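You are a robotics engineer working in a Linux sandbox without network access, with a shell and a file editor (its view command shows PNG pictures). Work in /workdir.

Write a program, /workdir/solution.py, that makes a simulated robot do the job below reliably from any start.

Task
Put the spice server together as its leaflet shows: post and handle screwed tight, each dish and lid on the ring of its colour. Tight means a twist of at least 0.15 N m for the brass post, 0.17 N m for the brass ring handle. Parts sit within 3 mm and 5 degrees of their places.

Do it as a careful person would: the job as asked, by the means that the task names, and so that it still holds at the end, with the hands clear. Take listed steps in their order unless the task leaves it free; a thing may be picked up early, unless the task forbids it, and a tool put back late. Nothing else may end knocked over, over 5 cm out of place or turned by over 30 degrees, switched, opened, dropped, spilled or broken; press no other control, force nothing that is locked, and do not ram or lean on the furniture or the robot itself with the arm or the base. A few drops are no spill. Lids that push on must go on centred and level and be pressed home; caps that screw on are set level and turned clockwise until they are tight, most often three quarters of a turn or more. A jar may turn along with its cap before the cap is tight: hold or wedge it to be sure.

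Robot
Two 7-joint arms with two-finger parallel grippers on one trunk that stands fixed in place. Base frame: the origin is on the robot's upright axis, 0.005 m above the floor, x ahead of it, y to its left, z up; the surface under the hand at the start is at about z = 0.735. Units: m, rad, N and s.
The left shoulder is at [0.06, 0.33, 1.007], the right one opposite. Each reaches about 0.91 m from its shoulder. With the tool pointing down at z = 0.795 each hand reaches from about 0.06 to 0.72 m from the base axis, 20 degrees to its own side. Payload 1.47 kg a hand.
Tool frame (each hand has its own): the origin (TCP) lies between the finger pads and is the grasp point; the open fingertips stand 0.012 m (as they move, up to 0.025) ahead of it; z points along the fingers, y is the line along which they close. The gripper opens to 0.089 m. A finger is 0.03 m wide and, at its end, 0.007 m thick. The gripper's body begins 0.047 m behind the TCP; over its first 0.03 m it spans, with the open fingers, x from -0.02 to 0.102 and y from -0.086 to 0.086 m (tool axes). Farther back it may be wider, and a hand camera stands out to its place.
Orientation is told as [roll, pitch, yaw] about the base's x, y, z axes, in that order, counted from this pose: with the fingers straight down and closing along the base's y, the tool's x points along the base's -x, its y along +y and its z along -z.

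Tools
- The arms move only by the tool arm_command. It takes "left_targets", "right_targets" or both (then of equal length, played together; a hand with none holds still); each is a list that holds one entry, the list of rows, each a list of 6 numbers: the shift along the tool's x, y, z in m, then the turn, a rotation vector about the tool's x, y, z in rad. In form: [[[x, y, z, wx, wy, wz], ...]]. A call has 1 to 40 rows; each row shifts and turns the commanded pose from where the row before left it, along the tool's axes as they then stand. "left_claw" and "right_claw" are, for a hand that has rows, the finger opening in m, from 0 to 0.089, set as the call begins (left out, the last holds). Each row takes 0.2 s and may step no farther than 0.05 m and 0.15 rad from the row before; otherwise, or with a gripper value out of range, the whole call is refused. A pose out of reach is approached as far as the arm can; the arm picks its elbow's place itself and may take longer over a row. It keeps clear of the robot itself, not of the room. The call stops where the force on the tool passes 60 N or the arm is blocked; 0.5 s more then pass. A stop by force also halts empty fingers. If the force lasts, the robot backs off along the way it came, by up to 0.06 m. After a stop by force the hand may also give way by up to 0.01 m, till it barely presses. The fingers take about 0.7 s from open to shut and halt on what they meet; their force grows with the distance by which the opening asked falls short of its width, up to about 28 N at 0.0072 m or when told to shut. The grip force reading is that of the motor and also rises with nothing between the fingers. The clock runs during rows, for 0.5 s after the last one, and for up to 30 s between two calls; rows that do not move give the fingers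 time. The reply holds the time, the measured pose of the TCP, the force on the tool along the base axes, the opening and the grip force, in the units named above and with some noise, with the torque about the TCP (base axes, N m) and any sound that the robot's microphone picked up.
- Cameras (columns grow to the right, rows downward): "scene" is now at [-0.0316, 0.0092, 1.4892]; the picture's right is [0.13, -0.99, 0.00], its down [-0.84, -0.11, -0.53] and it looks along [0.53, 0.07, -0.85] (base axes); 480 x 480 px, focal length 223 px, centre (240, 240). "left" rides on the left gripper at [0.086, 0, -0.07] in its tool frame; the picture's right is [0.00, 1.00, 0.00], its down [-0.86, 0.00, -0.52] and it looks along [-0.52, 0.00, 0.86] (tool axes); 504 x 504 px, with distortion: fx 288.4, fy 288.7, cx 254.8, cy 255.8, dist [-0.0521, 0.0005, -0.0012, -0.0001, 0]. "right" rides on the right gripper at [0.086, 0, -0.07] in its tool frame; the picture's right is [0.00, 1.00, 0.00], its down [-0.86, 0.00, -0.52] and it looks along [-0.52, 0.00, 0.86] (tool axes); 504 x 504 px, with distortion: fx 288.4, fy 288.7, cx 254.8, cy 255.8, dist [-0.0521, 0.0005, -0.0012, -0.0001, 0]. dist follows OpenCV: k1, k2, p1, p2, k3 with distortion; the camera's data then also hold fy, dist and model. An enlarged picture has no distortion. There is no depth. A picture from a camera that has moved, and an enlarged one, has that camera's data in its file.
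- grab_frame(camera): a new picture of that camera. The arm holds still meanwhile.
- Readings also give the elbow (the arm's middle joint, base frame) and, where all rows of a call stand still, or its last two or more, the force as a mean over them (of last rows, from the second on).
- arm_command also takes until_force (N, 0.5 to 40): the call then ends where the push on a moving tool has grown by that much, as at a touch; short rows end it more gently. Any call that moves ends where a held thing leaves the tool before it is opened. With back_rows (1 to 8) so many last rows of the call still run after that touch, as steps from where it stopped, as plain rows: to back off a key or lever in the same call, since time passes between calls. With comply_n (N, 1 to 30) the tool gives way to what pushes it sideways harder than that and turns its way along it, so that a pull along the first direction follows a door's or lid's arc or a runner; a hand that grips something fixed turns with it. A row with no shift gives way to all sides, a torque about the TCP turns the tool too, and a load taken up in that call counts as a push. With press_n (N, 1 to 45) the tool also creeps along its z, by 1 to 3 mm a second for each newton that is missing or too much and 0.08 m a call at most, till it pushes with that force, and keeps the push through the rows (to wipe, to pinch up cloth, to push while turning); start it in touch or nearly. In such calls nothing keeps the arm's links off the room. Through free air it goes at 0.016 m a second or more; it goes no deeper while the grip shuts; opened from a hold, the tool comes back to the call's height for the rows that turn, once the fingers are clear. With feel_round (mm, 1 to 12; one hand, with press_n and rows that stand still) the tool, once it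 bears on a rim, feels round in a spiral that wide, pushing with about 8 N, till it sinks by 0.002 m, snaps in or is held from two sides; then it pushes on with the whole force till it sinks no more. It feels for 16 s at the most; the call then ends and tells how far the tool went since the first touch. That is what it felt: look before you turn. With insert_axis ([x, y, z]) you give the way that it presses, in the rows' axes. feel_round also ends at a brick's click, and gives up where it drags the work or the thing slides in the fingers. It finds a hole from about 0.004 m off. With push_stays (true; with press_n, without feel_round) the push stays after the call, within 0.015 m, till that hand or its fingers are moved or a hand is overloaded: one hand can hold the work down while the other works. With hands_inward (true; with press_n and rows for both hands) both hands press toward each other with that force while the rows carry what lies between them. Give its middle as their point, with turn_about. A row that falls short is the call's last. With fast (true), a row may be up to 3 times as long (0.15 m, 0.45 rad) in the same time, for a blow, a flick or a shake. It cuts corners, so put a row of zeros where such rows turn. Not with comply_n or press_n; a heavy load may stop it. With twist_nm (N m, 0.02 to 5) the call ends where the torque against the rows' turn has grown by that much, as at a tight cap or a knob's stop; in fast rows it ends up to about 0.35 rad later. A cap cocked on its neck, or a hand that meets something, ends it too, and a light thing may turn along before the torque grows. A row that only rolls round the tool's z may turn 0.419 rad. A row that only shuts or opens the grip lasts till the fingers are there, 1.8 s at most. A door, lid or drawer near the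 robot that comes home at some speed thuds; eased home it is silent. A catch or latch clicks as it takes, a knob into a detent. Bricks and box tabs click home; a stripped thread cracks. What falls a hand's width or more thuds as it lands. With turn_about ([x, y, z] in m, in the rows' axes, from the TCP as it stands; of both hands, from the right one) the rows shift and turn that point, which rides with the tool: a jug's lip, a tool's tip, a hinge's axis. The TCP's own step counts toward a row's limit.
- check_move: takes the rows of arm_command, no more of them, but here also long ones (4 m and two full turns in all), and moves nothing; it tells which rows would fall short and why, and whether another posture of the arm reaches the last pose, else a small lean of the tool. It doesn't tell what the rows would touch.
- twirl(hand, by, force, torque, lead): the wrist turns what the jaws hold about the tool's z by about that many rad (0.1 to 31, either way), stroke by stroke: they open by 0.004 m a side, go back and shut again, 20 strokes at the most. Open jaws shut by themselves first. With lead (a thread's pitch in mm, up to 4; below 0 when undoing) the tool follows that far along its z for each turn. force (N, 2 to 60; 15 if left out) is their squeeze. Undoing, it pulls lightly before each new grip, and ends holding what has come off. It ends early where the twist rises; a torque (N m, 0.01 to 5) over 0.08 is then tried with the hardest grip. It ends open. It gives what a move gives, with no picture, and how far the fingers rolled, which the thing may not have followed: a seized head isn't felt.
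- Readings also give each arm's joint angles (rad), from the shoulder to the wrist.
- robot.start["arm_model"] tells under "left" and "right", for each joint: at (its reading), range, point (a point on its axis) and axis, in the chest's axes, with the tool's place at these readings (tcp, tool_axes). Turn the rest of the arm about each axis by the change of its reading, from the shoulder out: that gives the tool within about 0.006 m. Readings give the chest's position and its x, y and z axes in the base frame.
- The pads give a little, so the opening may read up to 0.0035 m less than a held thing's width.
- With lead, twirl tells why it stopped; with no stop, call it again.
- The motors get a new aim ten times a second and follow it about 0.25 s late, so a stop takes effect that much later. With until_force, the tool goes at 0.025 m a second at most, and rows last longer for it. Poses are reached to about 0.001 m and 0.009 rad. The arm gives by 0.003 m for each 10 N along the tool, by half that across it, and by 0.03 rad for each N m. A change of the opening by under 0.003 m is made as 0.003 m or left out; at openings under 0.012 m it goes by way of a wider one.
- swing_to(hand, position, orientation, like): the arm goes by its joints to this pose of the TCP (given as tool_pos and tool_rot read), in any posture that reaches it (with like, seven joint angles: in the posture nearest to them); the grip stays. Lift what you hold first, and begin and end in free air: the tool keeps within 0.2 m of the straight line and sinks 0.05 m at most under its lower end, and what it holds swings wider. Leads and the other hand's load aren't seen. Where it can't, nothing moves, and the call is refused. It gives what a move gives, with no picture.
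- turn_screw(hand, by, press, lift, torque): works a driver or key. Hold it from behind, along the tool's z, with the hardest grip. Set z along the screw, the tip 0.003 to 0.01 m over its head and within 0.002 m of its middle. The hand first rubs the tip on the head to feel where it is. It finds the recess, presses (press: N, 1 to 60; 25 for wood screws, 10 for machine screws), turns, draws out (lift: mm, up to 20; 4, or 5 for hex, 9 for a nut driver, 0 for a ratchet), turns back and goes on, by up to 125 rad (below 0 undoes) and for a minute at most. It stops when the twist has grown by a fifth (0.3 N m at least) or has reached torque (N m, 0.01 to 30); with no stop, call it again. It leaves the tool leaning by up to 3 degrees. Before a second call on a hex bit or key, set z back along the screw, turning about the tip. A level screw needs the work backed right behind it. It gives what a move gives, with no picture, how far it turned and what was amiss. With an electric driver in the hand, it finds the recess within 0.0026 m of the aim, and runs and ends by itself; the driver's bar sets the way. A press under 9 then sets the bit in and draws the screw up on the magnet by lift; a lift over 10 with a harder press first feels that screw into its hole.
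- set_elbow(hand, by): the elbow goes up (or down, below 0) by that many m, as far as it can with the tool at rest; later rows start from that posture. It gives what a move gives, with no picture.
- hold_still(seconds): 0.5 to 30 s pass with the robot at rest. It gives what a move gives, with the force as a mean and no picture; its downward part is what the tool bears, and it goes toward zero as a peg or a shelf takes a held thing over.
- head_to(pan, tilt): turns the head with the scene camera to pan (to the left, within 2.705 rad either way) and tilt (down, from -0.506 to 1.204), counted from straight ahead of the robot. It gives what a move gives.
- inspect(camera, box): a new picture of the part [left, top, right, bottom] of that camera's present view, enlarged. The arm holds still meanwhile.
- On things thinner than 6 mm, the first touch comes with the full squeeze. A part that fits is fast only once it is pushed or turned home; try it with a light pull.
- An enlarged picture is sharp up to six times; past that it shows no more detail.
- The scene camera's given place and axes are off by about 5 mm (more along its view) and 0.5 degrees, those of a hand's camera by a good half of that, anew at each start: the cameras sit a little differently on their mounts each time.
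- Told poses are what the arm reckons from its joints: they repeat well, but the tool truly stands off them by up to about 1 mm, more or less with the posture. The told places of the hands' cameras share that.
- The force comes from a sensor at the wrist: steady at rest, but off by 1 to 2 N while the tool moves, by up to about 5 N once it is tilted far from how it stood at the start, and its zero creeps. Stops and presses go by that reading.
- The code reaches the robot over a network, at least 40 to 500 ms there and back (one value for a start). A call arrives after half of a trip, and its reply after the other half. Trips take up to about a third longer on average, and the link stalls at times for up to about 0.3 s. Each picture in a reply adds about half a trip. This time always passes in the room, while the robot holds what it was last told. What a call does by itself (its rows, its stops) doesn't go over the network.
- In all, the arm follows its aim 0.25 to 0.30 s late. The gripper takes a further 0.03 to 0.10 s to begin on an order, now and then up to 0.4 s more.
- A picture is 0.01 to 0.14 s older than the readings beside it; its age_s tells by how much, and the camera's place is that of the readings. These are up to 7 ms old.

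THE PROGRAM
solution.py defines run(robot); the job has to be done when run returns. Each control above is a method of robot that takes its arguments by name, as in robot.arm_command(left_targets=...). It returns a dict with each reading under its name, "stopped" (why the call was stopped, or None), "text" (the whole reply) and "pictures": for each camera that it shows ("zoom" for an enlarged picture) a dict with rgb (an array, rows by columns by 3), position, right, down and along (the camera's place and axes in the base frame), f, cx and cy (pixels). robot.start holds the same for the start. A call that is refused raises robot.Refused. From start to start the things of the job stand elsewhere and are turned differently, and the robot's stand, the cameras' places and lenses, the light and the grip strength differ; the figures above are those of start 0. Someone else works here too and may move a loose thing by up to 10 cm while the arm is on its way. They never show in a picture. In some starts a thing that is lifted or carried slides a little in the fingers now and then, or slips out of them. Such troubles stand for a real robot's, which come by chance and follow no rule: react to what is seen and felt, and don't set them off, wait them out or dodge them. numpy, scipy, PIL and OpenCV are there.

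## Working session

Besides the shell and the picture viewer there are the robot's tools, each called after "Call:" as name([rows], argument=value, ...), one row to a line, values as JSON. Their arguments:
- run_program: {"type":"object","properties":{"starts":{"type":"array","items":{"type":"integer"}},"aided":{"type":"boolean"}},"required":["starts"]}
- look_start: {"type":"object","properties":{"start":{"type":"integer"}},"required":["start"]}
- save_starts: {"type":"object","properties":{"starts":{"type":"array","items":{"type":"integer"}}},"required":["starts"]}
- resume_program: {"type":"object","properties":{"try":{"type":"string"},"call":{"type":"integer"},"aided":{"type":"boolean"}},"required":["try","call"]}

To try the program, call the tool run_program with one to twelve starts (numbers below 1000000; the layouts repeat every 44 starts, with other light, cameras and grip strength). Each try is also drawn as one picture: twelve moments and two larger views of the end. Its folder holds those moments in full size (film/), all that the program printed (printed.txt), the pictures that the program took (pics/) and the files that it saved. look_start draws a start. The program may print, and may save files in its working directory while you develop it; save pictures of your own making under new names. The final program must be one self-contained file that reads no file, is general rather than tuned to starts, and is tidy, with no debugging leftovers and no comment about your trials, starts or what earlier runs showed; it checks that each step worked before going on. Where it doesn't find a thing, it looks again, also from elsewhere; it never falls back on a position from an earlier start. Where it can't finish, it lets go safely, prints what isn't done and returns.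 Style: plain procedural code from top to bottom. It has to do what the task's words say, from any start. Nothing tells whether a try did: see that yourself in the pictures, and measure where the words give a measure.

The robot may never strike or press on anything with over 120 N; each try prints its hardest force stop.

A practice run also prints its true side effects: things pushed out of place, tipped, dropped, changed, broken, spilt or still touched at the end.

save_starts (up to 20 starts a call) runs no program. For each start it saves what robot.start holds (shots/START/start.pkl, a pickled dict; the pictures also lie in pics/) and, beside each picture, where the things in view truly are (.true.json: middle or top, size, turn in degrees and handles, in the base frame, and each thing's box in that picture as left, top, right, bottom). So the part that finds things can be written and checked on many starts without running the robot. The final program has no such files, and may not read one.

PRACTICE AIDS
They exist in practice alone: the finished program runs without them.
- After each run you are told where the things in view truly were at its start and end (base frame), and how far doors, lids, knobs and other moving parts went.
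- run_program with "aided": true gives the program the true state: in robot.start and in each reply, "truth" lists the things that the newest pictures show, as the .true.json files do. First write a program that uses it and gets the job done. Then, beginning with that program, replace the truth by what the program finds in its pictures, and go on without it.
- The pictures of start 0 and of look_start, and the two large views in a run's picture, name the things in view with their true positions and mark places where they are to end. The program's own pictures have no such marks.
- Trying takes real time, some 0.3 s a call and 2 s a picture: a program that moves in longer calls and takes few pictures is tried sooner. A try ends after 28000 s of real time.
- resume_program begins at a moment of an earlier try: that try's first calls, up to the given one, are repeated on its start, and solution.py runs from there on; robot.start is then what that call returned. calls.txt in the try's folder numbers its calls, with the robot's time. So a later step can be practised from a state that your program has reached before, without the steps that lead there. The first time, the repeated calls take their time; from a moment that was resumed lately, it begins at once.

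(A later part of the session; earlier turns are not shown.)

```bash
cd /workdir && wc -l src/*.py && cat src/a_head.py src/b_shapes.py src/c_fit.py
```

```text
   83 src/a_head.py
  155 src/b_shapes.py
  218 src/c_fit.py
   60 src/d_hand.py
  133 src/e_arm.py
  192 src/f_move.py
   82 src/g_find.py
  149 src/h_search.py
  138 src/i_look.py
  135 src/j_plan.py
  162 src/k_carry.py
  122 src/l_screw.py
   81 src/m_run.py
 1710 total
"""Puts the spice server together: post, handle, dishes and lids, in the leaflet's order.

Every part is a turned shape. The program fits those shapes to the edges in the hand cameras'
pictures, plans each grip with a model of the arms, and measures every result before it goes on.
"""
from itertools import islice, product

import cv2
import numpy as np
from scipy import ndimage
from scipy.spatial.transform import Rotation

HANDS = ('left', 'right')
CAMERAS = HANDS + ('scene',)
COLOURS = ('yellow', 'green', 'blue')
ORDER = ('post', 'handle', *(f'{colour} {kind}' for kind in ('dish', 'lid') for colour in COLOURS))
UP = np.array([0.0, 0.0, 1.0])
FINGERS_DOWN = np.diag([-1.0, 1.0, -1.0])
TABLE_MIDDLE = np.array([0.54, 0.08, 0.75])    # where the cameras begin to look
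BOARD_THICKNESS = 0.0115
MOST_ATTEMPTS = 4    # at any one part

now = {}      # the robot's latest readings
world = {}    # what has been measured of the place: size of the set, heights, board, leaflet
parts = {}    # name -> part, for everything whose place is known
mounted = []  # names of the parts that sit in their places on the stand
tight = []    # names of the parts that are screwed tight
chance = np.random.default_rng(1)    # varies a second attempt


class Trouble(Exception):
    """A step did not work."""


# ---------------------------------------------------------------- geometry

def unit(v):
    v = np.asarray(v, float)
    return v / np.maximum(np.linalg.norm(v, axis=-1, keepdims=True), 1e-12)


def length(v):
    return np.linalg.norm(v, axis=-1)


def spin(axis, angle):
    """Rotation matrix, or matrices, about a unit axis."""
    k = np.cross(np.eye(3), axis)
    angle = np.asarray(angle, float)[..., None, None]
    return np.eye(3) + np.sin(angle) * k + (1 - np.cos(angle)) * (k @ k)


def turn_of(vector):
    return Rotation.from_rotvec(vector).as_matrix()


def vector_of(turn):
    return Rotation.from_matrix(turn).as_rotvec()


def heading(angle):
    return np.array([np.cos(angle), np.sin(angle), 0.0])


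def bearing(v):
    return np.arctan2(v[1], v[0])


def leaning(toward, tilt):
    """Axes whose z leans from upright toward a bearing; their x stays level."""
    return spin(UP, toward + np.pi / 2) @ spin([1, 0, 0], tilt)


def tilt_of(part):
    return np.arccos(np.clip(part['R'][2, 2], -1, 1))


def shortest_turn(a, b):
    """The least rotation that takes direction a to direction b."""
    axis = np.cross(a, b)
    return turn_of(unit(axis) * np.arctan2(length(axis), a @ b))


# ---------------------------------------------------------------- the parts' shapes

GRID, RIM = 0.25, 6.0    # cell and border of the shapes' distance tables, mm


def lathe(profile, origin=(0, 0, 0), axes=np.eye(3)):
    """A turned body from corners (radius, height, paint of the next face, shows as a line), in mm."""
    corners = np.array([c[:2] for c in profile], float)
    low = corners[:, 1].min() - RIM
    size = np.ceil((corners.max(0) + [RIM, RIM - low]) / GRID).astype(int)
    cells = np.stack(np.meshgrid(*map(np.arange, size), indexing='ij'), -1) * GRID + [0, low]
    faces = np.diff(corners, axis=0)
    table = np.full(size, np.inf)
    inside = np.zeros(size, bool)
    for a, d in zip(corners, faces):
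        along = np.clip((cells - a) @ d / (d @ d), 0, 1)
        table = np.minimum(table, length(cells - a - along[..., None] * d))
        if d[1]:
            spanned = (cells[..., 1] >= a[1]) != (cells[..., 1] >= a[1] + d[1])
            inside ^= spanned & (cells[..., 0] < a[0] + (cells[..., 1] - a[1]) * d[0] / d[1])
    return dict(corners=corners, normals=unit(faces[:, ::-1] * [1, -1]), low=low,
                table=np.where(inside, -table, table), origin=np.array(origin, float), axes=axes,
                paints=[c[2] for c in profile], lines=[c[3] for c in profile])


def painted(paint, *corners):
    """Profile corners of one paint; a third number marks a corner that shows as a line."""
    return [(c[0], c[1], paint, len(c) > 2) for c in corners]


RING_PLACES = {colour: 64 * heading(-2 * np.pi / 3 * k) for k, colour in enumerate(COLOURS)}
RING = ((0, 20), (23.9, 20, 1), (23.9, 27.9, 1), (21, 28), (19.5, 26.5, 1), (19.4, 20.3, 1), (0, 20.3))
BOW = [(15.8 + 2.9 * np.cos(a), 2.9 * np.sin(a)) for a in np.linspace(0, 2 * np.pi, 13)]
SHAPES = {    # in mm, for a set whose stand is 200 mm across
    'stand': [lathe(painted('cedar', (0, 0), (97, 0), (100, 3.5), (100, 17.5), (98.3, 19.8), (0, 19.8))),
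              lathe(painted('brass', (0, 20), (12.9, 20, 1), (12.9, 22.2), (12.1, 23), (4, 23), (4, 32.5),
                            (3, 34, 1), (0, 34)))]
    + [lathe(painted(colour, *RING), RING_PLACES[colour]) for colour in COLOURS],
    'post': [lathe(painted('brass', (0, 0), (13.9, 0, 1), (13.9, 4), (9, 9), (7.5, 15.7), (5.4, 20.3), (5.4, 65.8),
                           (7.4, 69.5), (13, 75.6), (13, 88.9), (9, 95.4), (8.9, 98.4, 1), (2.8, 98.5), (2.8, 105.8),
                           (1.7, 107.4), (0, 107.4)))],
    'handle': [lathe(painted('brass', (0, 0), (12, 0, 1), (12, 10.5, 1), (6.2, 14.7), (0, 14.7))),
               lathe(painted('brass', *BOW), (0, 0, 30.8), spin([1, 0, 0], np.pi / 2))],
    'dish': [lathe(painted('clay', (0, 0), (18, 0), (19, 0.9, 1)) + painted('glaze', (19, 9.6, 1), (25.3, 14.2))
                   + painted('band', (29.1, 23.2, 1)) + painted('glaze', (28.9, 30.8), (28, 32), (26.3, 32), (25.5, 31, 1))
                   + painted('spice', (25.5, 21.2, 1), (0, 21.2)))],
    'lid': [lathe(painted('glaze', (0, 0), (24.3, 0), (25, 4.6), (27.9, 4.6), (29.1, 8.7, 1))
                  + painted('band', (24.1, 14.8, 1))
                  + painted('glaze', (17.1, 24.6), (6.1, 40.7), (8.8, 43.7), (8.8, 52.6), (8, 53.6), (0, 53.6)))]}
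HEIGHTS = {'stand': 34, 'post': 107, 'handle': 50, 'dish': 32, 'lid': 54}
# height over the stand's foot at which a part ends up, and at which it first meets its seat
SEATS = {'post': (23, 34), 'handle': (122, 130.2), 'dish': (20.2, 28), 'lid': (47.6, 52.2)}
THREADS = {'post': (1.25, 0.22), 'handle': (1.0, 0.28)}    # pitch in mm, and the twist to reach in N m


def shape_distance(kind, points):
    """Distance in mm from points in a part's own frame to its surface; below 0 inside."""
    least = np.inf
    for body in SHAPES[kind]:
        local = (points - body['origin']) @ body['axes']
        r, z = np.hypot(local[..., 0], local[..., 1]) / GRID, (local[..., 2] - body['low']) / GRID
        i = np.minimum(r + 0.5, body['table'].shape[0] - 1).astype(int)
        j = np.clip(z + 0.5, 0, body['table'].shape[1] - 1).astype(int)
        beyond = np.maximum(np.hypot(r - i, z - j) - 1, 0)
        least = np.minimum(least, body['table'][i, j] + 0.9 * GRID * beyond)
    return least


def to_world(part, points):
    return part['p'] + world['mm'] * np.asarray(points, float) @ part['R'].T


def to_part(part, points):
    return (points - part['p']) @ part['R'] / world['mm']


def distance_to(part, points):
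    return shape_distance(part['kind'], to_part(part, points)) * world['mm']


def rays_hit(kind, points, directions):
    """Which rays, given in a part's own frame, run into it."""
    hit = np.zeros(len(points), bool)
    live = np.arange(len(points))
    gone = np.full(len(points), 0.5)
    for _ in range(40):
        gap = shape_distance(kind, points[live] + gone[:, None] * directions[live])
        hit[live[gap < 0]] = True
        gone = gone + np.maximum(gap, 0.9)
        more = (gap >= 0) & (gone < 220)
        live, gone = live[more], gone[more]
        if not len(live):
            break
    return hit


def shape_surface(kind):
    """Patches of a part's surface: their middles, their normals scaled by area, and their paints."""
    patches = []
    radial = np.array([heading(a) for a in np.arange(23) * 2 * np.pi / 23])
    for body in SHAPES[kind]:
        for a, b, n, paint in zip(body['corners'], body['corners'][1:], body['normals'], body['paints']):
            count = int(length(b - a) / 5) + 1
            for r, z in a + np.outer(np.arange(count) + 0.5, b - a) / count:
                patches.append((body['origin'] + (r * radial + z * UP) @ body['axes'].T,
                                (n[0] * radial + n[1] * UP) @ body['axes'].T * r * length(b - a) / count,
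                                [paint] * len(radial)))
    return map(np.concatenate, zip(*patches))


def body_edges(body, eye, spacing):
    """Where a turned body shows edges: rows of radius, height, angle, normal, outline?, limb?, face."""
    corners, normals = body['corners'], body['normals']
    reach, toward = np.hypot(eye[0], eye[1]) + 1e-9, bearing(eye)
    found = []
    for i, (a, b, n) in enumerate(zip(corners, corners[1:], normals)):
        count = int(length(b - a) / spacing + 0.7)
        if count and abs(n[0]) > 0.01:
            r, z = (a + np.outer(np.arange(count) + 0.5, b - a) / count).T
            cos = (n[0] * r + n[1] * (z - eye[2])) / (n[0] * reach)
            r, z, angle = r[abs(cos) < 1], z[abs(cos) < 1], np.arccos(cos[abs(cos) < 1])
            found += [np.broadcast_arrays(r, z, toward + s * angle, *n, 1, 1, i) for s in (1, -1)]
        if a[0] > 0:
            angle = np.linspace(0, 2 * np.pi, max(10, int(2 * np.pi * min(a[0], 45) / spacing)), endpoint=False)
            facing = [m[0] * (reach * np.cos(angle - toward) - a[0]) + m[1] * (eye[2] - a[1]) > 0
                      for m in (normals[i - 1], n)]
            outline = facing[0] != facing[1]
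            keep = outline | (facing[0] & bool(body['lines'][i]))
            face = np.where(facing[1], i, (i - 1) % len(normals))
            found.append(np.broadcast_arrays(*a, angle[keep], *unit(normals[i - 1] + n), outline[keep], 0, face[keep]))
    return np.concatenate(found, axis=1)


def shape_edges(kind, eye, spacing=2.0):
    """The edges of a part as seen from an eye, all in the part's own frame."""
    pieces = []
    for k, body in enumerate(SHAPES[kind]):
        r, z, angle, out, up, outline, limb, face = body_edges(body, (eye - body['origin']) @ body['axes'], spacing)
        radial = np.stack([np.cos(angle), np.sin(angle), 0 * angle], 1) @ body['axes'].T
        axis = body['axes'][:, 2]
        normal = out[:, None] * radial + up[:, None] * axis
        around = np.cross(axis, radial)
        pieces.append((body['origin'] + r[:, None] * radial + z[:, None] * axis, normal,
                       np.where(limb[:, None] > 0, np.cross(normal, around), around), outline > 0,
                       np.array(body['paints'])[face.astype(int)]))
    point, normal, tangent, outline, paint = map(np.concatenate, zip(*pieces))
    sight = unit(eye - point)
    across = unit(np.cross(tangent, sight))
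    across *= np.where(np.sum(across * normal, 1) < 0, -1, 1)[:, None]
    seen = ~rays_hit(kind, point + 0.3 * normal, sight)
    if kind != 'stand':
        outline &= ~rays_hit(kind, point + 1.0 * across + 20 * sight, -sight)
    return dict(point=point[seen], across=across[seen], outer=outline[seen], paint=paint[seen])


# ---------------------------------------------------------------- fitting shapes to pictures

# paint: hue and its tolerance in degrees, least saturation
PAINTS = {'yellow': (40, 15, 0.5), 'green': (126, 48, 0.24), 'blue': (222, 32, 0.23), 'brass': (38, 15, 0.46),
          'clay': (18, 16, 0.35), 'cedar': (18, 15, 0.35), 'paprika': (3, 16, 0.5), 'cumin': (38, 18, 0.35)}
SPICES = {'yellow': 'paprika', 'green': 'cumin', 'blue': 'white'}

mounts = {camera: np.zeros(6) for camera in CAMERAS}    # shift and turn of each camera on its mount


def make_view(picture, camera, solids):
    """A picture with its camera's place, its colours, and how far each pixel sees before these solids."""
    rgb = picture['rgb'].astype(np.float32) / 255
    axes = np.array([picture['right'], picture['down'], picture['along']]).T
    view = dict(camera=camera, told=np.array(picture['position'], float), axes=turn_of(vector_of(axes)),
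                f=picture['f'], centre=np.array([picture['cx'], picture['cy']]) - 0.5,
                lab=cv2.cvtColor(rgb, cv2.COLOR_RGB2LAB),
                hsv=cv2.cvtColor(cv2.GaussianBlur(rgb, (0, 0), 0.7), cv2.COLOR_RGB2HSV),
                range=np.zeros(rgb.shape[:2], np.float32))
    view['range'][2:-2, 2:-2] = 10
    for corners in solids:
        pixels, depth = project(view, corners)
        if depth.min() > 0.01:
            cover = np.full_like(view['range'], 10)
            cv2.fillConvexPoly(cover, cv2.convexHull(np.round(pixels).astype(np.int32)), depth.min())
            view['range'] = np.minimum(view['range'], cover)
    return view


def camera_of(view):
    mount = mounts[view['camera']]
    return view['told'] + view['axes'] @ mount[:3], view['axes'] @ turn_of(mount[3:])


def project(view, points):
    place, axes = camera_of(view)
    local = (points - place) @ axes
    depth = np.maximum(local[..., 2], 0.005)
    return local[..., :2] / depth[..., None] * view['f'] + view['centre'], depth


def on_level(view, pixels, height):
    """Where the sight lines through these pixels meet a level plane."""
    place, axes = camera_of(view)
    flat = (np.asarray(pixels, float) - view['centre']) / view['f']
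    ray = flat @ axes[:, :2].T + axes[:, 2]
    return place + ray * ((height - place[2]) / np.minimum(ray[..., 2:], -0.02))


def pixels_at(image, pixels):
    at = np.clip(pixels + 0.5, 0, np.array(image.shape[1::-1]) - 1).astype(int)
    return image[at[..., 1], at[..., 0]]


def paint_match(hsv, paint):
    """How well colours match a paint, from 0 to 1."""
    if paint == 'white':
        return np.clip((0.4 - hsv[..., 1]) / 0.1, 0, 1)
    hue, tolerance, least = PAINTS[paint]
    off = abs((hsv[..., 0] - hue + 180) % 360 - 180) / tolerance
    return (np.clip(2.5 - 2 * off, 0, 1) * np.clip(0.5 + (hsv[..., 1] - least) / 0.16, 0, 1)
            * np.clip(hsv[..., 2] * 20 - 0.6, 0, 1))


def paints_match(view, part, pixels, paints):
    """How well each row of pixels shows the paint that the part has there."""
    hsv, colour = pixels_at(view['hsv'], pixels), part.get('colour')
    match = np.zeros(pixels.shape[:-1])
    for paint in np.unique(paints):
        own = {'glaze': [colour], 'band': [colour, 'white'], 'spice': [SPICES.get(colour)]}.get(paint, [paint])
        match[paints == paint] = np.max([share * paint_match(hsv[paints == paint], one)
                                         for share, one in zip((1, 0.5), own)], 0)
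    return match


def edges_in_view(part, view, spacing, others=(), slip=0.0):
    """A part's edge points with their pixels and the pixel direction across them."""
    place, axes = camera_of(view)
    edges = shape_edges(part['kind'], to_part(part, place), spacing)
    point = to_world(part, edges['point'])
    pixel, depth = project(view, point + slip)
    normal = unit(project(view, point + slip + 1e-4 * edges['across'] @ part['R'].T)[0] - pixel)
    slant = np.sum(normal * (pixel - view['centre']), 1) / view['f']
    edges.update(at=point, pixel=pixel, normal=normal, density=view['f'] / depth,
                 gradient=normal @ axes[:, :2].T - slant[:, None] * axes[:, 2])
    seen = in_sight(view, point, others)
    return {key: value[seen] for key, value in edges.items()}, max(1, edges['outer'].sum())


def in_sight(view, points, others):
    """Which points are in the picture, and hidden neither by the robot nor by one of these parts."""
    pixels, depth = project(view, points)
    seen = pixels_at(view['range'], pixels) > depth
    sight = unit(camera_of(view)[0] - points)
    for other in others:
        seen &= ~rays_hit(other['kind'], to_part(other, points + 0.001 * sight), sight @ other['R'])
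    return seen


def coat(part, views, others):
    """The share of a part's visible surface that shows its paints."""
    point, area, paint = shape_surface(part['kind'])
    point, area = to_world(part, point), area @ part['R'].T
    matching, total = 0.0, 1e-9
    for view in views:
        shown = np.maximum(0, np.sum(area * unit(camera_of(view)[0] - point), 1)) * in_sight(view, point, [part, *others])
        matching += shown @ paints_match(view, part, project(view, point)[0], paint)
        total += shown.sum()
    return matching / total


def find_edges(view, part, edges, reach):
    """Searches across each model edge for the picture's edge: its offset in m and a weight."""
    density = np.median(edges['density'])
    step = max(reach * density / 10, 0.3)
    gap = max(1, round(1.0 / step))
    inset = max(2, round(max(1.3, 0.0007 * density) / step))
    steps = np.arange(-10 - max(gap, inset), 11 + max(gap, inset))
    line = edges['pixel'][:, None] + edges['normal'][:, None] * (steps * step)[:, None]
    smooth = cv2.GaussianBlur(view['lab'], (0, 0), max(0.6, 0.5 * step))
    colour = cv2.remap(smooth, line.astype(np.float32), None, cv2.INTER_LINEAR, borderMode=cv2.BORDER_REPLICATE)
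    at = np.flatnonzero(abs(steps) <= 10)
    strength = length((colour[:, at + gap] - colour[:, at - gap]) * [0.6, 1, 1])
    match = paints_match(view, part, line, edges['paint'])
    belongs = np.where(edges['outer'][:, None], (0.15 + match[:, at - inset]) * (1 - 0.6 * match[:, at + inset]), 0.5)
    before, here, after = strength[:, :-2], strength[:, 1:-1], strength[:, 2:]
    weight = (here >= before) * (here >= after) * here ** 2 / (here ** 2 + 12) * belongs[:, 1:-1]
    weight *= pixels_at(view['range'], line[:, at[1:-1]]) > view['f'] / edges['density'][:, None]
    best = np.arange(len(line)), np.argmax(weight * here ** 0.3 * np.exp(-(np.arange(-9, 10) / 11) ** 2), 1)
    fine = (after[best] - before[best]) / np.maximum(2 * (2 * here[best] - before[best] - after[best]), 1e-6)
    return (best[1] - 9 + np.clip(fine, -0.5, 0.5)) * step / edges['density'], weight[best]


def slack_of(view, point):
    """The ways in which a view may be off at a point, scaled by how far: most along its line of sight."""
    sight = point - view['told']
    across = view.get('slack', 0.0004 + 0.003 * length(sight) ** 2)
    return across * np.eye(3) + 0.005 * np.outer(sight, unit(sight))


def fit(part, views, reach=0.006, others=(), standing=False, calibrate=False):
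    """Moves a part until its edges lie on those in the views; a standing one only slides and turns.

    The share of its outline that does so is its 'score', that of all its edges its 'match'.
    The set's size and height and the cameras' mounts can be fitted along with it.
    """
    part = dict(part)
    slacks = np.array([slack_of(view, part['p']) for view in views])
    errors = np.zeros((len(views), 3, 1))
    spacing = 3.0 if part['kind'] == 'stand' else 1.6
    freedom = [0.01, 0.01, 0.01 * (calibrate or not standing), 0.1 * (not standing), 0.1 * (not standing), 0.1,
               *np.multiply(calibrate, [0.03] + [0.003, 0.003, 0.005, 0.006, 0.006, 0.006] * 3), *[1] * errors.size]
    stiffness = np.maximum(freedom, 1e-8) ** -2.0
    for _ in range(30):
        pivot, slips = middle_of(part), (slacks @ errors)[..., 0]
        rows, offsets, weights, matches, shares = [], [], [], [], np.zeros((len(views), 2))
        for k, view in enumerate(views):
            edges, total = edges_in_view(part, view, spacing, others, slips[k])
            if edges['outer'].sum() < min(0.2 * total, 25):
                continue
            offset, weight = find_edges(view, part, edges, reach)
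            blur = 0.0002 + 0.4 / edges['density']
            matches.append((abs(offset) < 1.6 * blur) * np.minimum(1, weight / 0.25))
            shares[k] = matches[-1][edges['outer']].sum() / total, edges['outer'].sum() / total
            place, axes = camera_of(view)
            gradient, arm = edges['gradient'], edges['at'] - pivot
            row = np.zeros((len(offset), len(freedom)))
            row[:, :7] = np.column_stack([gradient, np.cross(arm, gradient), np.sum(arm * gradient, 1)])
            i = 7 + 6 * CAMERAS.index(view['camera'])
            row[:, i:i + 6] = -np.hstack([gradient @ axes, np.cross(edges['at'] - place, gradient) @ axes])
            row[:, 25 + 3 * k:28 + 3 * k] = gradient @ slacks[k]
            rows.append(row)
            offsets.append(offset)
            weights.append(weight * (edges['outer'] | (reach < 0.0025)) / (2.5 * blur) ** 2)
        if not rows:
            return dict(part, score=0.0, match=0.0, coat=0.0, seen=0.0, slips=slips, shares=shares[:, 0])
        rows, offsets, weights = map(np.concatenate, (rows, offsets, weights))
        present = np.concatenate([np.zeros(7), *(calibrate * mounts[camera] for camera in CAMERAS), errors.ravel()])
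        change = np.zeros(len(present))
        for width in (0.8, 0.5, 0.35, 0.3):
            trust = weights / (1 + ((offsets - rows @ change) / (width * max(reach, 0.0013))) ** 2) ** 2
            change = np.linalg.solve((rows.T * trust) @ rows + np.diag(stiffness),
                                     (rows.T * trust) @ offsets - stiffness * present)
        turn = turn_of(change[3:6])
        if len(SHAPES[part['kind']]) == 1:
            turn = shortest_turn(part['R'][:, 2], turn @ part['R'][:, 2])
        part['p'] = pivot + change[:3] + turn @ (part['p'] - pivot) * (1 + change[6])
        part['R'] = turn @ part['R']
        errors += change[25:].reshape(errors.shape)
        if calibrate:
            world['mm'] *= 1 + change[6]
            for camera, shift in zip(CAMERAS, change[7:25].reshape(3, 6)):
                mounts[camera] += shift
        settled = abs(rows @ change).max() < 0.15 * reach
        if settled and reach <= 0.001:
            break
        reach = max(0.001, reach * (0.6 if settled else 0.9))
    good, seen = np.sum(shares, 0)
    return dict(part, score=good / seen, match=np.concatenate(matches).mean(), coat=coat(part, views, others),
                seen=seen, slips=(slacks @ errors)[..., 0], shares=shares[:, 0])


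def fit_nearby(part, views, reach, others, standing=False):
    """Fits a part where it is thought to be, else within reach of there."""
    found = fit(part, views, 0.002, others, standing)
    if found['match'] < 0.88:
        return max(found, fit(part, views, reach, others, standing), key=lambda one: one['match'])
    return found


def looks_right(part):
    return part['score'] > 0.35 and part['match'] > 0.5 and part['coat'] > 0.5


def middle_of(part):
    return to_world(part, [0, 0, HEIGHTS[part['kind']] / 2])
```

```bash
cd /workdir && cat src/d_hand.py src/e_arm.py src/f_move.py
```

```text
# ---------------------------------------------------------------- the hand's shape

CAMERA_PLACE = np.array([0.086, 0.0, -0.07])
CAMERA_AXES = np.array([[0, 1, 0], [-0.8562, 0, -0.5167], [-0.5167, 0, 0.8562]]).T
WIDEST = 0.089
PALM = (-0.024, -0.05, -0.06), (0.024, 0.05, -0.0465)


def fingertip(width):
    """How far the fingertips stand ahead of the TCP at an opening."""
    return np.sqrt(0.042 ** 2 - (width / 2 - 0.014) ** 2) - 0.017


def finger_boxes(width):
    """Boxes, in the tool frame, round the pads, their backs, the links behind them and the palm."""
    tip, y = fingertip(width), width / 2
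    one = [((-0.015, y, tip - 0.040), (0.015, y + 0.007, tip)),
           ((-0.008, y + 0.007, tip - 0.040), (0.008, y + 0.016, tip - 0.009)),
           ((-0.013, y + 0.003, tip - 0.070), (0.013, y + 0.021, tip - 0.040)),
           ((-0.009, y + 0.021, tip - 0.080), (0.009, y + 0.036, tip - 0.052)),
           ((-0.007, y + 0.036, tip - 0.090), (0.007, 0.058 + 0.68 * y, tip - 0.066))]
    return one + [((a[0], -b[1], a[2]), (b[0], -a[1], b[2])) for a, b in one] + [PALM]


def lattice(xs, ys, zs, radius):
    return np.stack(np.meshgrid(xs, ys, zs, [radius]), -1).reshape(-1, 4)


def hand_balls(width):
    """Balls (x, y, z, radius) in the tool frame that fill the hand at an opening."""
    tip, y = 1000 * fingertip(width), 500 * width
    finger = np.vstack([lattice(np.linspace(-15, 15, 5), [y, y + 7], tip - np.array([0, 7, 15, 26, 38]), 0),
                        lattice([-4, 4], [y + 11], tip - np.array([13, 23, 33]), 5),
                        lattice([-6, 6], [y + 13], [tip - 45], 9), lattice([-6, 6], [0.6 * y + 17], [tip - 59], 9),
                        lattice([0], [y + 27], [tip - 61], 11), lattice([0], [49 + 0.68 * y], [-33 - 0.8 * y], 10)])
    body = np.vstack([lattice([-13, 13], np.linspace(-40, 40, 6), [-60], 14),
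                      lattice([-14, 14], np.linspace(-35, 35, 4), [-82, -104, -126], 20),
                      lattice([0], [-12, 12], [-148, -172], 40), lattice([0], [0], [-205, -240], 42),
                      lattice([-44], [-10, 10], [-93, -112], 17),
                      [(95, 0, -85, 22), (72, 0, -103, 10), (55, 0, -114, 10)]])
    return np.vstack([finger, finger * [1, -1, 1, 1], body]) / 1000


def part_balls(kind):
    """Balls, in a part's own frame and in m, that trace its outside."""
    balls = []
    for body in SHAPES[kind]:
        for r, z in body['corners'][1:-1]:
            balls += [body['origin'] + body['axes'] @ (r * heading(a) + z * UP) for a in np.arange(8) * np.pi / 4]
    if kind == 'post':
        balls += [z * UP for z in range(28, 66, 8)]
    return np.column_stack([np.array(balls) * world['mm'], np.zeros(len(balls))])


def carried(balls, p, R):
    """Balls given in a frame, put at one or many poses of that frame."""
    centres = p[..., None, :] + balls[:, :3] @ np.swapaxes(R, -1, -2)
    return np.concatenate([centres, np.broadcast_to(balls[:, 3:], centres.shape[:-1] + (1,))], -1)


# ---------------------------------------------------------------- the arms' model

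arms = {}    # hand -> axes, points and ranges of its joints
JOINT_MARGIN = 0.22
LEAST_BEND = 0.78    # of the elbow; the arm is at full stretch at about half of that
# balls that fill the forearm: their offsets from the wrist along the fourth to sixth joints' axes, and radii
FOREARM = np.array([(80, 280, 0, 48), (65, 220, 0, 48), (20, 170, 0, 52), (0, 110, 0, 48), (0, 55, 45, 48),
                    (0, 0, 65, 46), (0, 0, 0, 58)]) / 1000


def learn_arms(start):
    chest, axes = np.array(start['chest position']), np.array(start['chest axes'])
    for hand in HANDS:
        model = start['arm_model'][hand]
        low, high = np.array(model['range']).T
        arms[hand] = dict(at=np.array(model['at']), low=low + JOINT_MARGIN, high=high - JOINT_MARGIN,
                          point=chest + np.array(model['point']) @ axes, axis=unit(np.array(model['axis']) @ axes),
                          tcp=chest + np.array(model['tcp']) @ axes,
                          tool=turn_of(vector_of((np.array(model['tool_axes']) @ axes).T)))


def forward(hand, q):
    """Tool places and axes, and the joints' points and axes, for rows of joint angles."""
    arm = arms[hand]
    R, shift = np.tile(np.eye(3), (len(q), 1, 1)), np.zeros((len(q), 3))
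    points, axes = [], []
    for j in range(7):
        points.append(R @ arm['point'][j] + shift)
        axes.append(R @ arm['axis'][j])
        R = R @ spin(arm['axis'][j], q[:, j] - arm['at'][j])
        shift = points[-1] - R @ arm['point'][j]
    return R @ arm['tcp'] + shift, R @ arm['tool'], np.stack(points, 1), np.stack(axes, 1)


def inverse(hand, q, p, R, rounds=25, elbow=None, lever=0.3):
    """Joint angles near q for tool poses, and by how much they miss; a turn counts as on a lever.

    With a wish for the third joint, the last one may also go the other way round.
    """
    q = np.array(q, float).reshape(-1, 7)
    for k in range(rounds + 1):
        place, axes, points, hinges = forward(hand, q)
        miss = np.hstack([p - place, lever * vector_of(R @ np.swapaxes(axes, 1, 2))])
        if k == rounds:
            return q, length(miss)
        columns = np.concatenate([np.cross(hinges, place[:, None] - points), lever * hinges], 2)
        jacobian = np.swapaxes(columns, 1, 2)
        wish = np.zeros(q.shape + (1,))
        searching = elbow is not None and k < rounds - 8
        if searching:
            wish[:, 2, 0] = 0.7 * (elbow - q[:, 2])
        step = wish + columns @ np.linalg.solve(jacobian @ columns + 1e-4 * np.eye(6), miss[..., None] - jacobian @ wish)
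        q = q + step[..., 0] * np.minimum(1, 0.5 / (abs(step).max(1) + 1e-9))
        roll = (q[:, 6] + np.pi) % (2 * np.pi) - np.pi
        q = np.clip(q, arms[hand]['low'], arms[hand]['high'])
        if searching:
            q[:, 6] = roll


def postures(hand, p, R):
    """For each tool pose the easiest posture and its strain, which is infinite where there is none."""
    arm = arms[hand]
    best, least = np.zeros((len(p), 7)), np.full(len(p), np.inf)
    if not len(p):
        return best, least
    wrist = p - 0.25 * R[:, :, 2] - arm['point'][0]
    seed = np.tile([0, 0, 0, 2.0, 0, 1.1, 0], (len(p), 1))
    seed[:, 0] = bearing(wrist.T) * arm['axis'][0, 2]
    offset = np.swapaxes(forward(hand, seed)[1], 1, 2) @ R
    roll = np.arctan2(offset[:, 1, 0] - offset[:, 0, 1], offset[:, 0, 0] + offset[:, 1, 1])
    seed[:, 6] = roll * roll_sense(hand)
    for elbow in (0.0, -0.5, 0.5):
        q, miss = inverse(hand, seed, p, R, 26, elbow)
        room = np.minimum(q - arm['low'], arm['high'] - q).min(1)
        strain = (0.3 * abs(q[:, 2]) + 0.15 * q[:, 4] ** 2 + 4 * np.maximum(0, 0.25 - room)
                  + 3 * np.maximum(0, 1.25 - q[:, 3]) + 1.5 * np.maximum(0, 0.3 - q[:, 5]))
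        strain[(miss > 3e-4) | (q[:, 3] < LEAST_BEND) | (q[:, 5] < -0.6) | (abs(q[:, 2]) > 1.1)] = np.inf
        better = strain < least
        best[better], least[better] = q[better], strain[better]
    gap = clearance(hand, arm_balls(hand, best))
    return best, np.where(gap > 0.015, least + 10 * np.maximum(0, 0.07 - gap), np.inf)


def roll_sense(hand):
    """1 where the last joint counts along the tool's z, else -1."""
    return np.sign(arms[hand]['axis'][6] @ arms[hand]['tool'][:, 2])


def arm_balls(hand, q):
    """Balls along the arm from its elbow to its wrist."""
    place, axes, points, hinges = forward(hand, q)
    hinges = -roll_sense(hand) * hinges    # the arms mirror each other
    forearm = points[:, 5:6] + FOREARM[:, :3] @ hinges[:, 3:6]
    elbow = points[:, 3:4] + [[0], [0.07]] * hinges[:, 3:4]
    centres = np.concatenate([elbow, forearm, (place - 0.25 * axes[:, :, 2])[:, None]], 1)
    return np.dstack([centres, np.tile([0.06, 0.055, *FOREARM[:, 3], 0.058], (len(q), 1))])


def on_board(points):
    """How far points lie beyond the board's edges: behind, before, to the left and to the right."""
    board = world['board']
    local = (points - board['p']) @ board['R']
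    x, y = local[..., 0], local[..., 1]
    return x - board['half'][0], -x - board['half'][0], y - board['half'][1], -y - board['half'][1]


def clearance(hand, balls, skip=(), floor=True):
    """The least gap of each set of balls to the table, the parts, the surroundings and the other arm."""
    at, height = balls[..., :3], balls[..., 2] - world['level']
    gap = np.full(height.shape, 0.2)
    if 'board' in world:
        behind, before, left, right = on_board(at)
        outside = np.maximum(np.maximum(behind, before), np.maximum(left, right))
        if floor:
            gap = np.minimum(height + BOARD_THICKNESS, np.maximum(height, outside - 0.002))
        clutter = np.maximum(behind - 0.10, np.maximum(left, right) - 0.18)
        gap = np.minimum(gap, np.minimum(np.maximum(-clutter, height - 0.09), 0.32 - left))
    if not world['surveyed']:
        gap = np.minimum(gap, height - 0.07)
    if 'leaflet' in world:
        local = (at - world['leaflet']['p']) @ world['leaflet']['R']
        gap = np.minimum(gap, np.maximum(np.maximum(local[..., 2], abs(local[..., 0]) - 0.28), height - 0.27))
    for name, part in parts.items():
        if name not in skip:
            near = length(at - middle_of(part)) < balls[..., 3] + (0.14 if name == 'stand' else 0.09)
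            gap[near] = np.minimum(gap[near], distance_to(part, at[near]))
    other = other_hand(hand)
    place, axes = pose_of(other)
    for ball in [*arm_balls(other, joints_of(other)[None])[0], (*(place - 0.09 * axes[:, 2]), 0.12)]:
        gap = np.minimum(gap, length(at - ball[:3]) - ball[3] - 0.02)
    return (gap - balls[..., 3]).min(-1)


# ---------------------------------------------------------------- moving

held = {}    # hand -> name of the part in it, with that part's place and axes in the tool frame


def other_hand(hand):
    return HANDS[1 - HANDS.index(hand)]


def pose_of(hand):
    return np.array(now[hand + '_tool_pos']), Rotation.from_euler('xyz', now[hand + '_tool_rot']).as_matrix() @ FINGERS_DOWN


def joints_of(hand):
    return np.array(now[hand + '_joint angles'])


def width_of(hand):
    return now[hand + '_width']


def command(robot, hand, rows, **options):
    """Plays rows with one hand; tells why they stopped early, if they did."""
    try:
        now.update(robot.arm_command(**{hand + '_targets': [np.asarray(rows, float).tolist()]}, **options))
    except robot.Refused as why:
        raise Trouble(f'a move was refused: {why}')
    return now['stopped']


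def settle(robot):
    now.update(robot.hold_still(seconds=0.5))


def set_fingers(robot, hand, width):
    command(robot, hand, np.zeros((1, 6)), **{hand + '_claw': float(min(width, WIDEST))})


def move(robot, hand, p, R=None, step=0.02, **options):
    """Takes the tool along a straight line; tells why it stopped early, if it did."""
    place, axes = pose_of(hand)
    turn = np.zeros(3) if R is None else vector_of(axes.T @ R)
    count = int(np.clip(np.ceil(max(length(p - place) / step, length(turn) / 0.1)), 1, 40))
    rows = [[*((p - place) / count @ axes @ turn_of(turn * k / count)), *turn / count] for k in range(count)]
    return command(robot, hand, rows, **options)


def move_freely(robot, hand, p, R=None, step=0.02):
    stop = move(robot, hand, p, R, step)
    if stop:
        raise Trouble(f'a move ended early: {stop}')


def load_balls(hand):
    """Balls in the tool frame for the hand and what it holds."""
    balls = hand_balls(width_of(hand))
    if hand in held:
        balls = np.vstack([balls, carried(part_balls(held[hand]['kind']), held[hand]['p'], held[hand]['R'])])
    return balls


def leg_clearance(hand, a, b):
    """The gaps along a swing from one posture to another."""
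    q = np.linspace(a, b, int(np.clip(abs(b - a).max() / 0.03, 8, 60)))
    p, R, _, _ = forward(hand, q)
    gaps = np.minimum(clearance(hand, carried(load_balls(hand), p, R)), clearance(hand, arm_balls(hand, q)))
    sags = p[:, 2].min() < min(p[0, 2], p[-1, 2]) - 0.04
    strays = length(p - np.linspace(p[0], p[-1], len(p))).max() > 0.17
    return gaps - (sags or strays)


def holds_upright(hand):
    return hand in held and (pose_of(hand)[1] @ held[hand]['R'])[2, 2] > 0.99


def way_over(hand, start, goal, height, pieces):
    """Postures from start to goal that cross at a height; an upright part in the hand stays upright."""
    q = np.linspace(start, goal, pieces + 1)
    p, R, _, _ = forward(hand, q)
    lifted = np.linspace(p[0], p[-1], pieces + 1)
    lifted[:, :2] = p[:, :2]
    lifted[:, 2] = np.maximum(lifted[:, 2], height)
    if holds_upright(hand):
        R = np.array([shortest_turn(axis, UP) for axis in R @ held[hand]['R'][:, 2]]) @ R
    way = inverse(hand, q, lifted, R, 10, lever=0.3 if holds_upright(hand) else 0.03)[0]
    return [start] + [q for q in way if min(abs(q - start).max(), abs(q - goal).max()) > 0.02] + [goal]


def clear_ways(hand, goal):
    """Ways from the arm's posture to another that keep clear of everything, the lowest first, narrow ones last."""
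    start = joints_of(hand)
    ends, axes = forward(hand, np.array([start, goal]))[:2]
    end_gaps = clearance(hand, carried(load_balls(hand), ends, axes))
    fewest = 1 + int(abs(goal - start).max() / 1.6) * holds_upright(hand)
    narrow = []
    for rise, more in product((0, 0.03, 0.06, 0.1, 0.14, 0.18, 0.23, 0.3), (0, 1, 3)):
        way = way_over(hand, start, goal, ends[:, 2].min() + rise, fewest + more)
        gaps = [leg_clearance(hand, a, b) for a, b in zip(way, way[1:])]
        places = np.vstack([forward(hand, np.linspace(a, b, len(g)))[0] for a, b, g in zip(way, way[1:], gaps)])
        wanted = np.minimum(0.022, (end_gaps - 0.004 + 0.04 * length(places[:, None] - ends)).min(1))
        spare = (np.concatenate(gaps) - wanted).min()
        if spare >= 0:
            yield way[1:]
        elif np.concatenate(gaps).min() > 0.004:
            narrow.append((spare, way[1:]))
    yield from (way for _, way in sorted(narrow, key=lambda pair: -pair[0]))


def swing(robot, hand, q):
    """Takes the arm to a posture by its joints; tells whether the robot accepted that."""
    p, R, _, _ = forward(hand, q[None])
    angles = Rotation.from_matrix(R[0] @ FINGERS_DOWN).as_euler('xyz')
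    try:
        now.update(robot.swing_to(hand=hand, position=p[0].tolist(), orientation=angles.tolist(), like=q.tolist()))
    except robot.Refused as why:
        print('REFUSED', hand, np.round(joints_of(hand), 2), np.round(q, 2), p, why)
        return False
    if now['stopped']:
        raise Trouble(f"a swing ended early: {now['stopped']}")
    if abs(joints_of(hand) - q).max() > 0.3: print('ELSEWHERE', hand, np.round(joints_of(hand), 2), np.round(q, 2))
    return True


def travel(robot, hand, goal):
    for attempt in range(4):
        way = next(islice(clear_ways(hand, goal), attempt, None), None)
        if way is None:
            break
        if all(swing(robot, hand, q) for q in way):
            return
    raise Trouble('there is no clear way for the arm')


def aimed(direction, roll):
    """Tool axes with z along a direction; at roll 0 the camera is uppermost."""
    return leaning(bearing(direction), np.arccos(unit(direction)[2])) @ spin(UP, roll + np.pi / 2)


def park(robot, hand):
    """Draws the arm back to its own side, from where its camera overlooks the table."""
    shoulder = arms[hand]['point'][0]
    p = shoulder + [0.2, 0.06 * np.sign(shoulder[1]), 0.08]
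    sight = unit(TABLE_MIDDLE - p)
    R = np.array([aimed(sight, roll) @ CAMERA_AXES.T for roll in np.arange(24) * np.pi / 12])
    q, strain = postures(hand, p - R @ CAMERA_PLACE + [0, 0, 0.06], R)
    goal = q[np.argmin(strain + 2 * R[:, 2, 2])]
    if abs(goal - joints_of(hand)).max() > 0.15:
        travel(robot, hand, goal)
    if hand not in held and width_of(hand) < WIDEST - 0.005:
        set_fingers(robot, hand, WIDEST)


def robot_solids():
    """The corners of convex pieces that cover both hands and forearms."""
    sphere = unit(lattice(*[(-1, 0, 1)] * 3, 0)[:, :3])
    solids = []
    for hand in HANDS:
        p, R = pose_of(hand)
        solids += [p + lattice(*zip(np.subtract(low, 0.002), np.add(high, 0.002)), 0)[:, :3] @ R.T
                   for low, high in finger_boxes(width_of(hand))]
        balls = np.vstack([carried(hand_balls(0), p, R), arm_balls(hand, joints_of(hand)[None])[0]])
        solids += [ball[:3] + (ball[3] + 0.004) * sphere for ball in balls if ball[3] > 0.015]
    return solids


def picture(robot, camera, target, radius):
    """An enlarged picture that holds a ball round a target."""
    lens = robot.start['pictures'][camera]
    if camera in HANDS:
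        p, R = pose_of(camera)
        local = ((target - p) @ R - CAMERA_PLACE) @ CAMERA_AXES
    else:
        local = np.array([lens['right'], lens['down'], lens['along']]) @ (target - lens['position'])
    size, depth = len(lens['rgb']), max(local[2], 0.02)
    half = int(np.clip(lens['f'] * radius / depth, size / 11, size / 2))
    u, v = np.clip(local[:2] / depth * lens['f'] + [lens['cx'], lens['cy']], half, size - half).astype(int).tolist()
    reply = robot.inspect(camera=camera, box=[u - half, v - half, u + half, v + half])
    return make_view(reply['pictures']['zoom'], camera, robot_solids())


def viewpoints(hand, target, distance):
    """Clear postures with the fingers pointing at a target from a distance: postures, axes, costs."""
    R = np.array([aimed(np.sin(tilt) * heading(toward) - np.cos(tilt) * UP, roll)
                  for tilt in (0.15, 0.45, 0.75, 1.0) for toward in np.arange(12) * np.pi / 6
                  for roll in np.arange(4) * np.pi / 2])
    p = target - distance * R[:, :, 2]
    clear = clearance(hand, carried(load_balls(hand), p, R)) > 0.03
    q, strain = postures(hand, p[clear], R[clear])
    found = np.isfinite(strain)
    return q[found], R[clear][found], (strain + 0.1 * abs(q - joints_of(hand)).sum(1))[found]
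```

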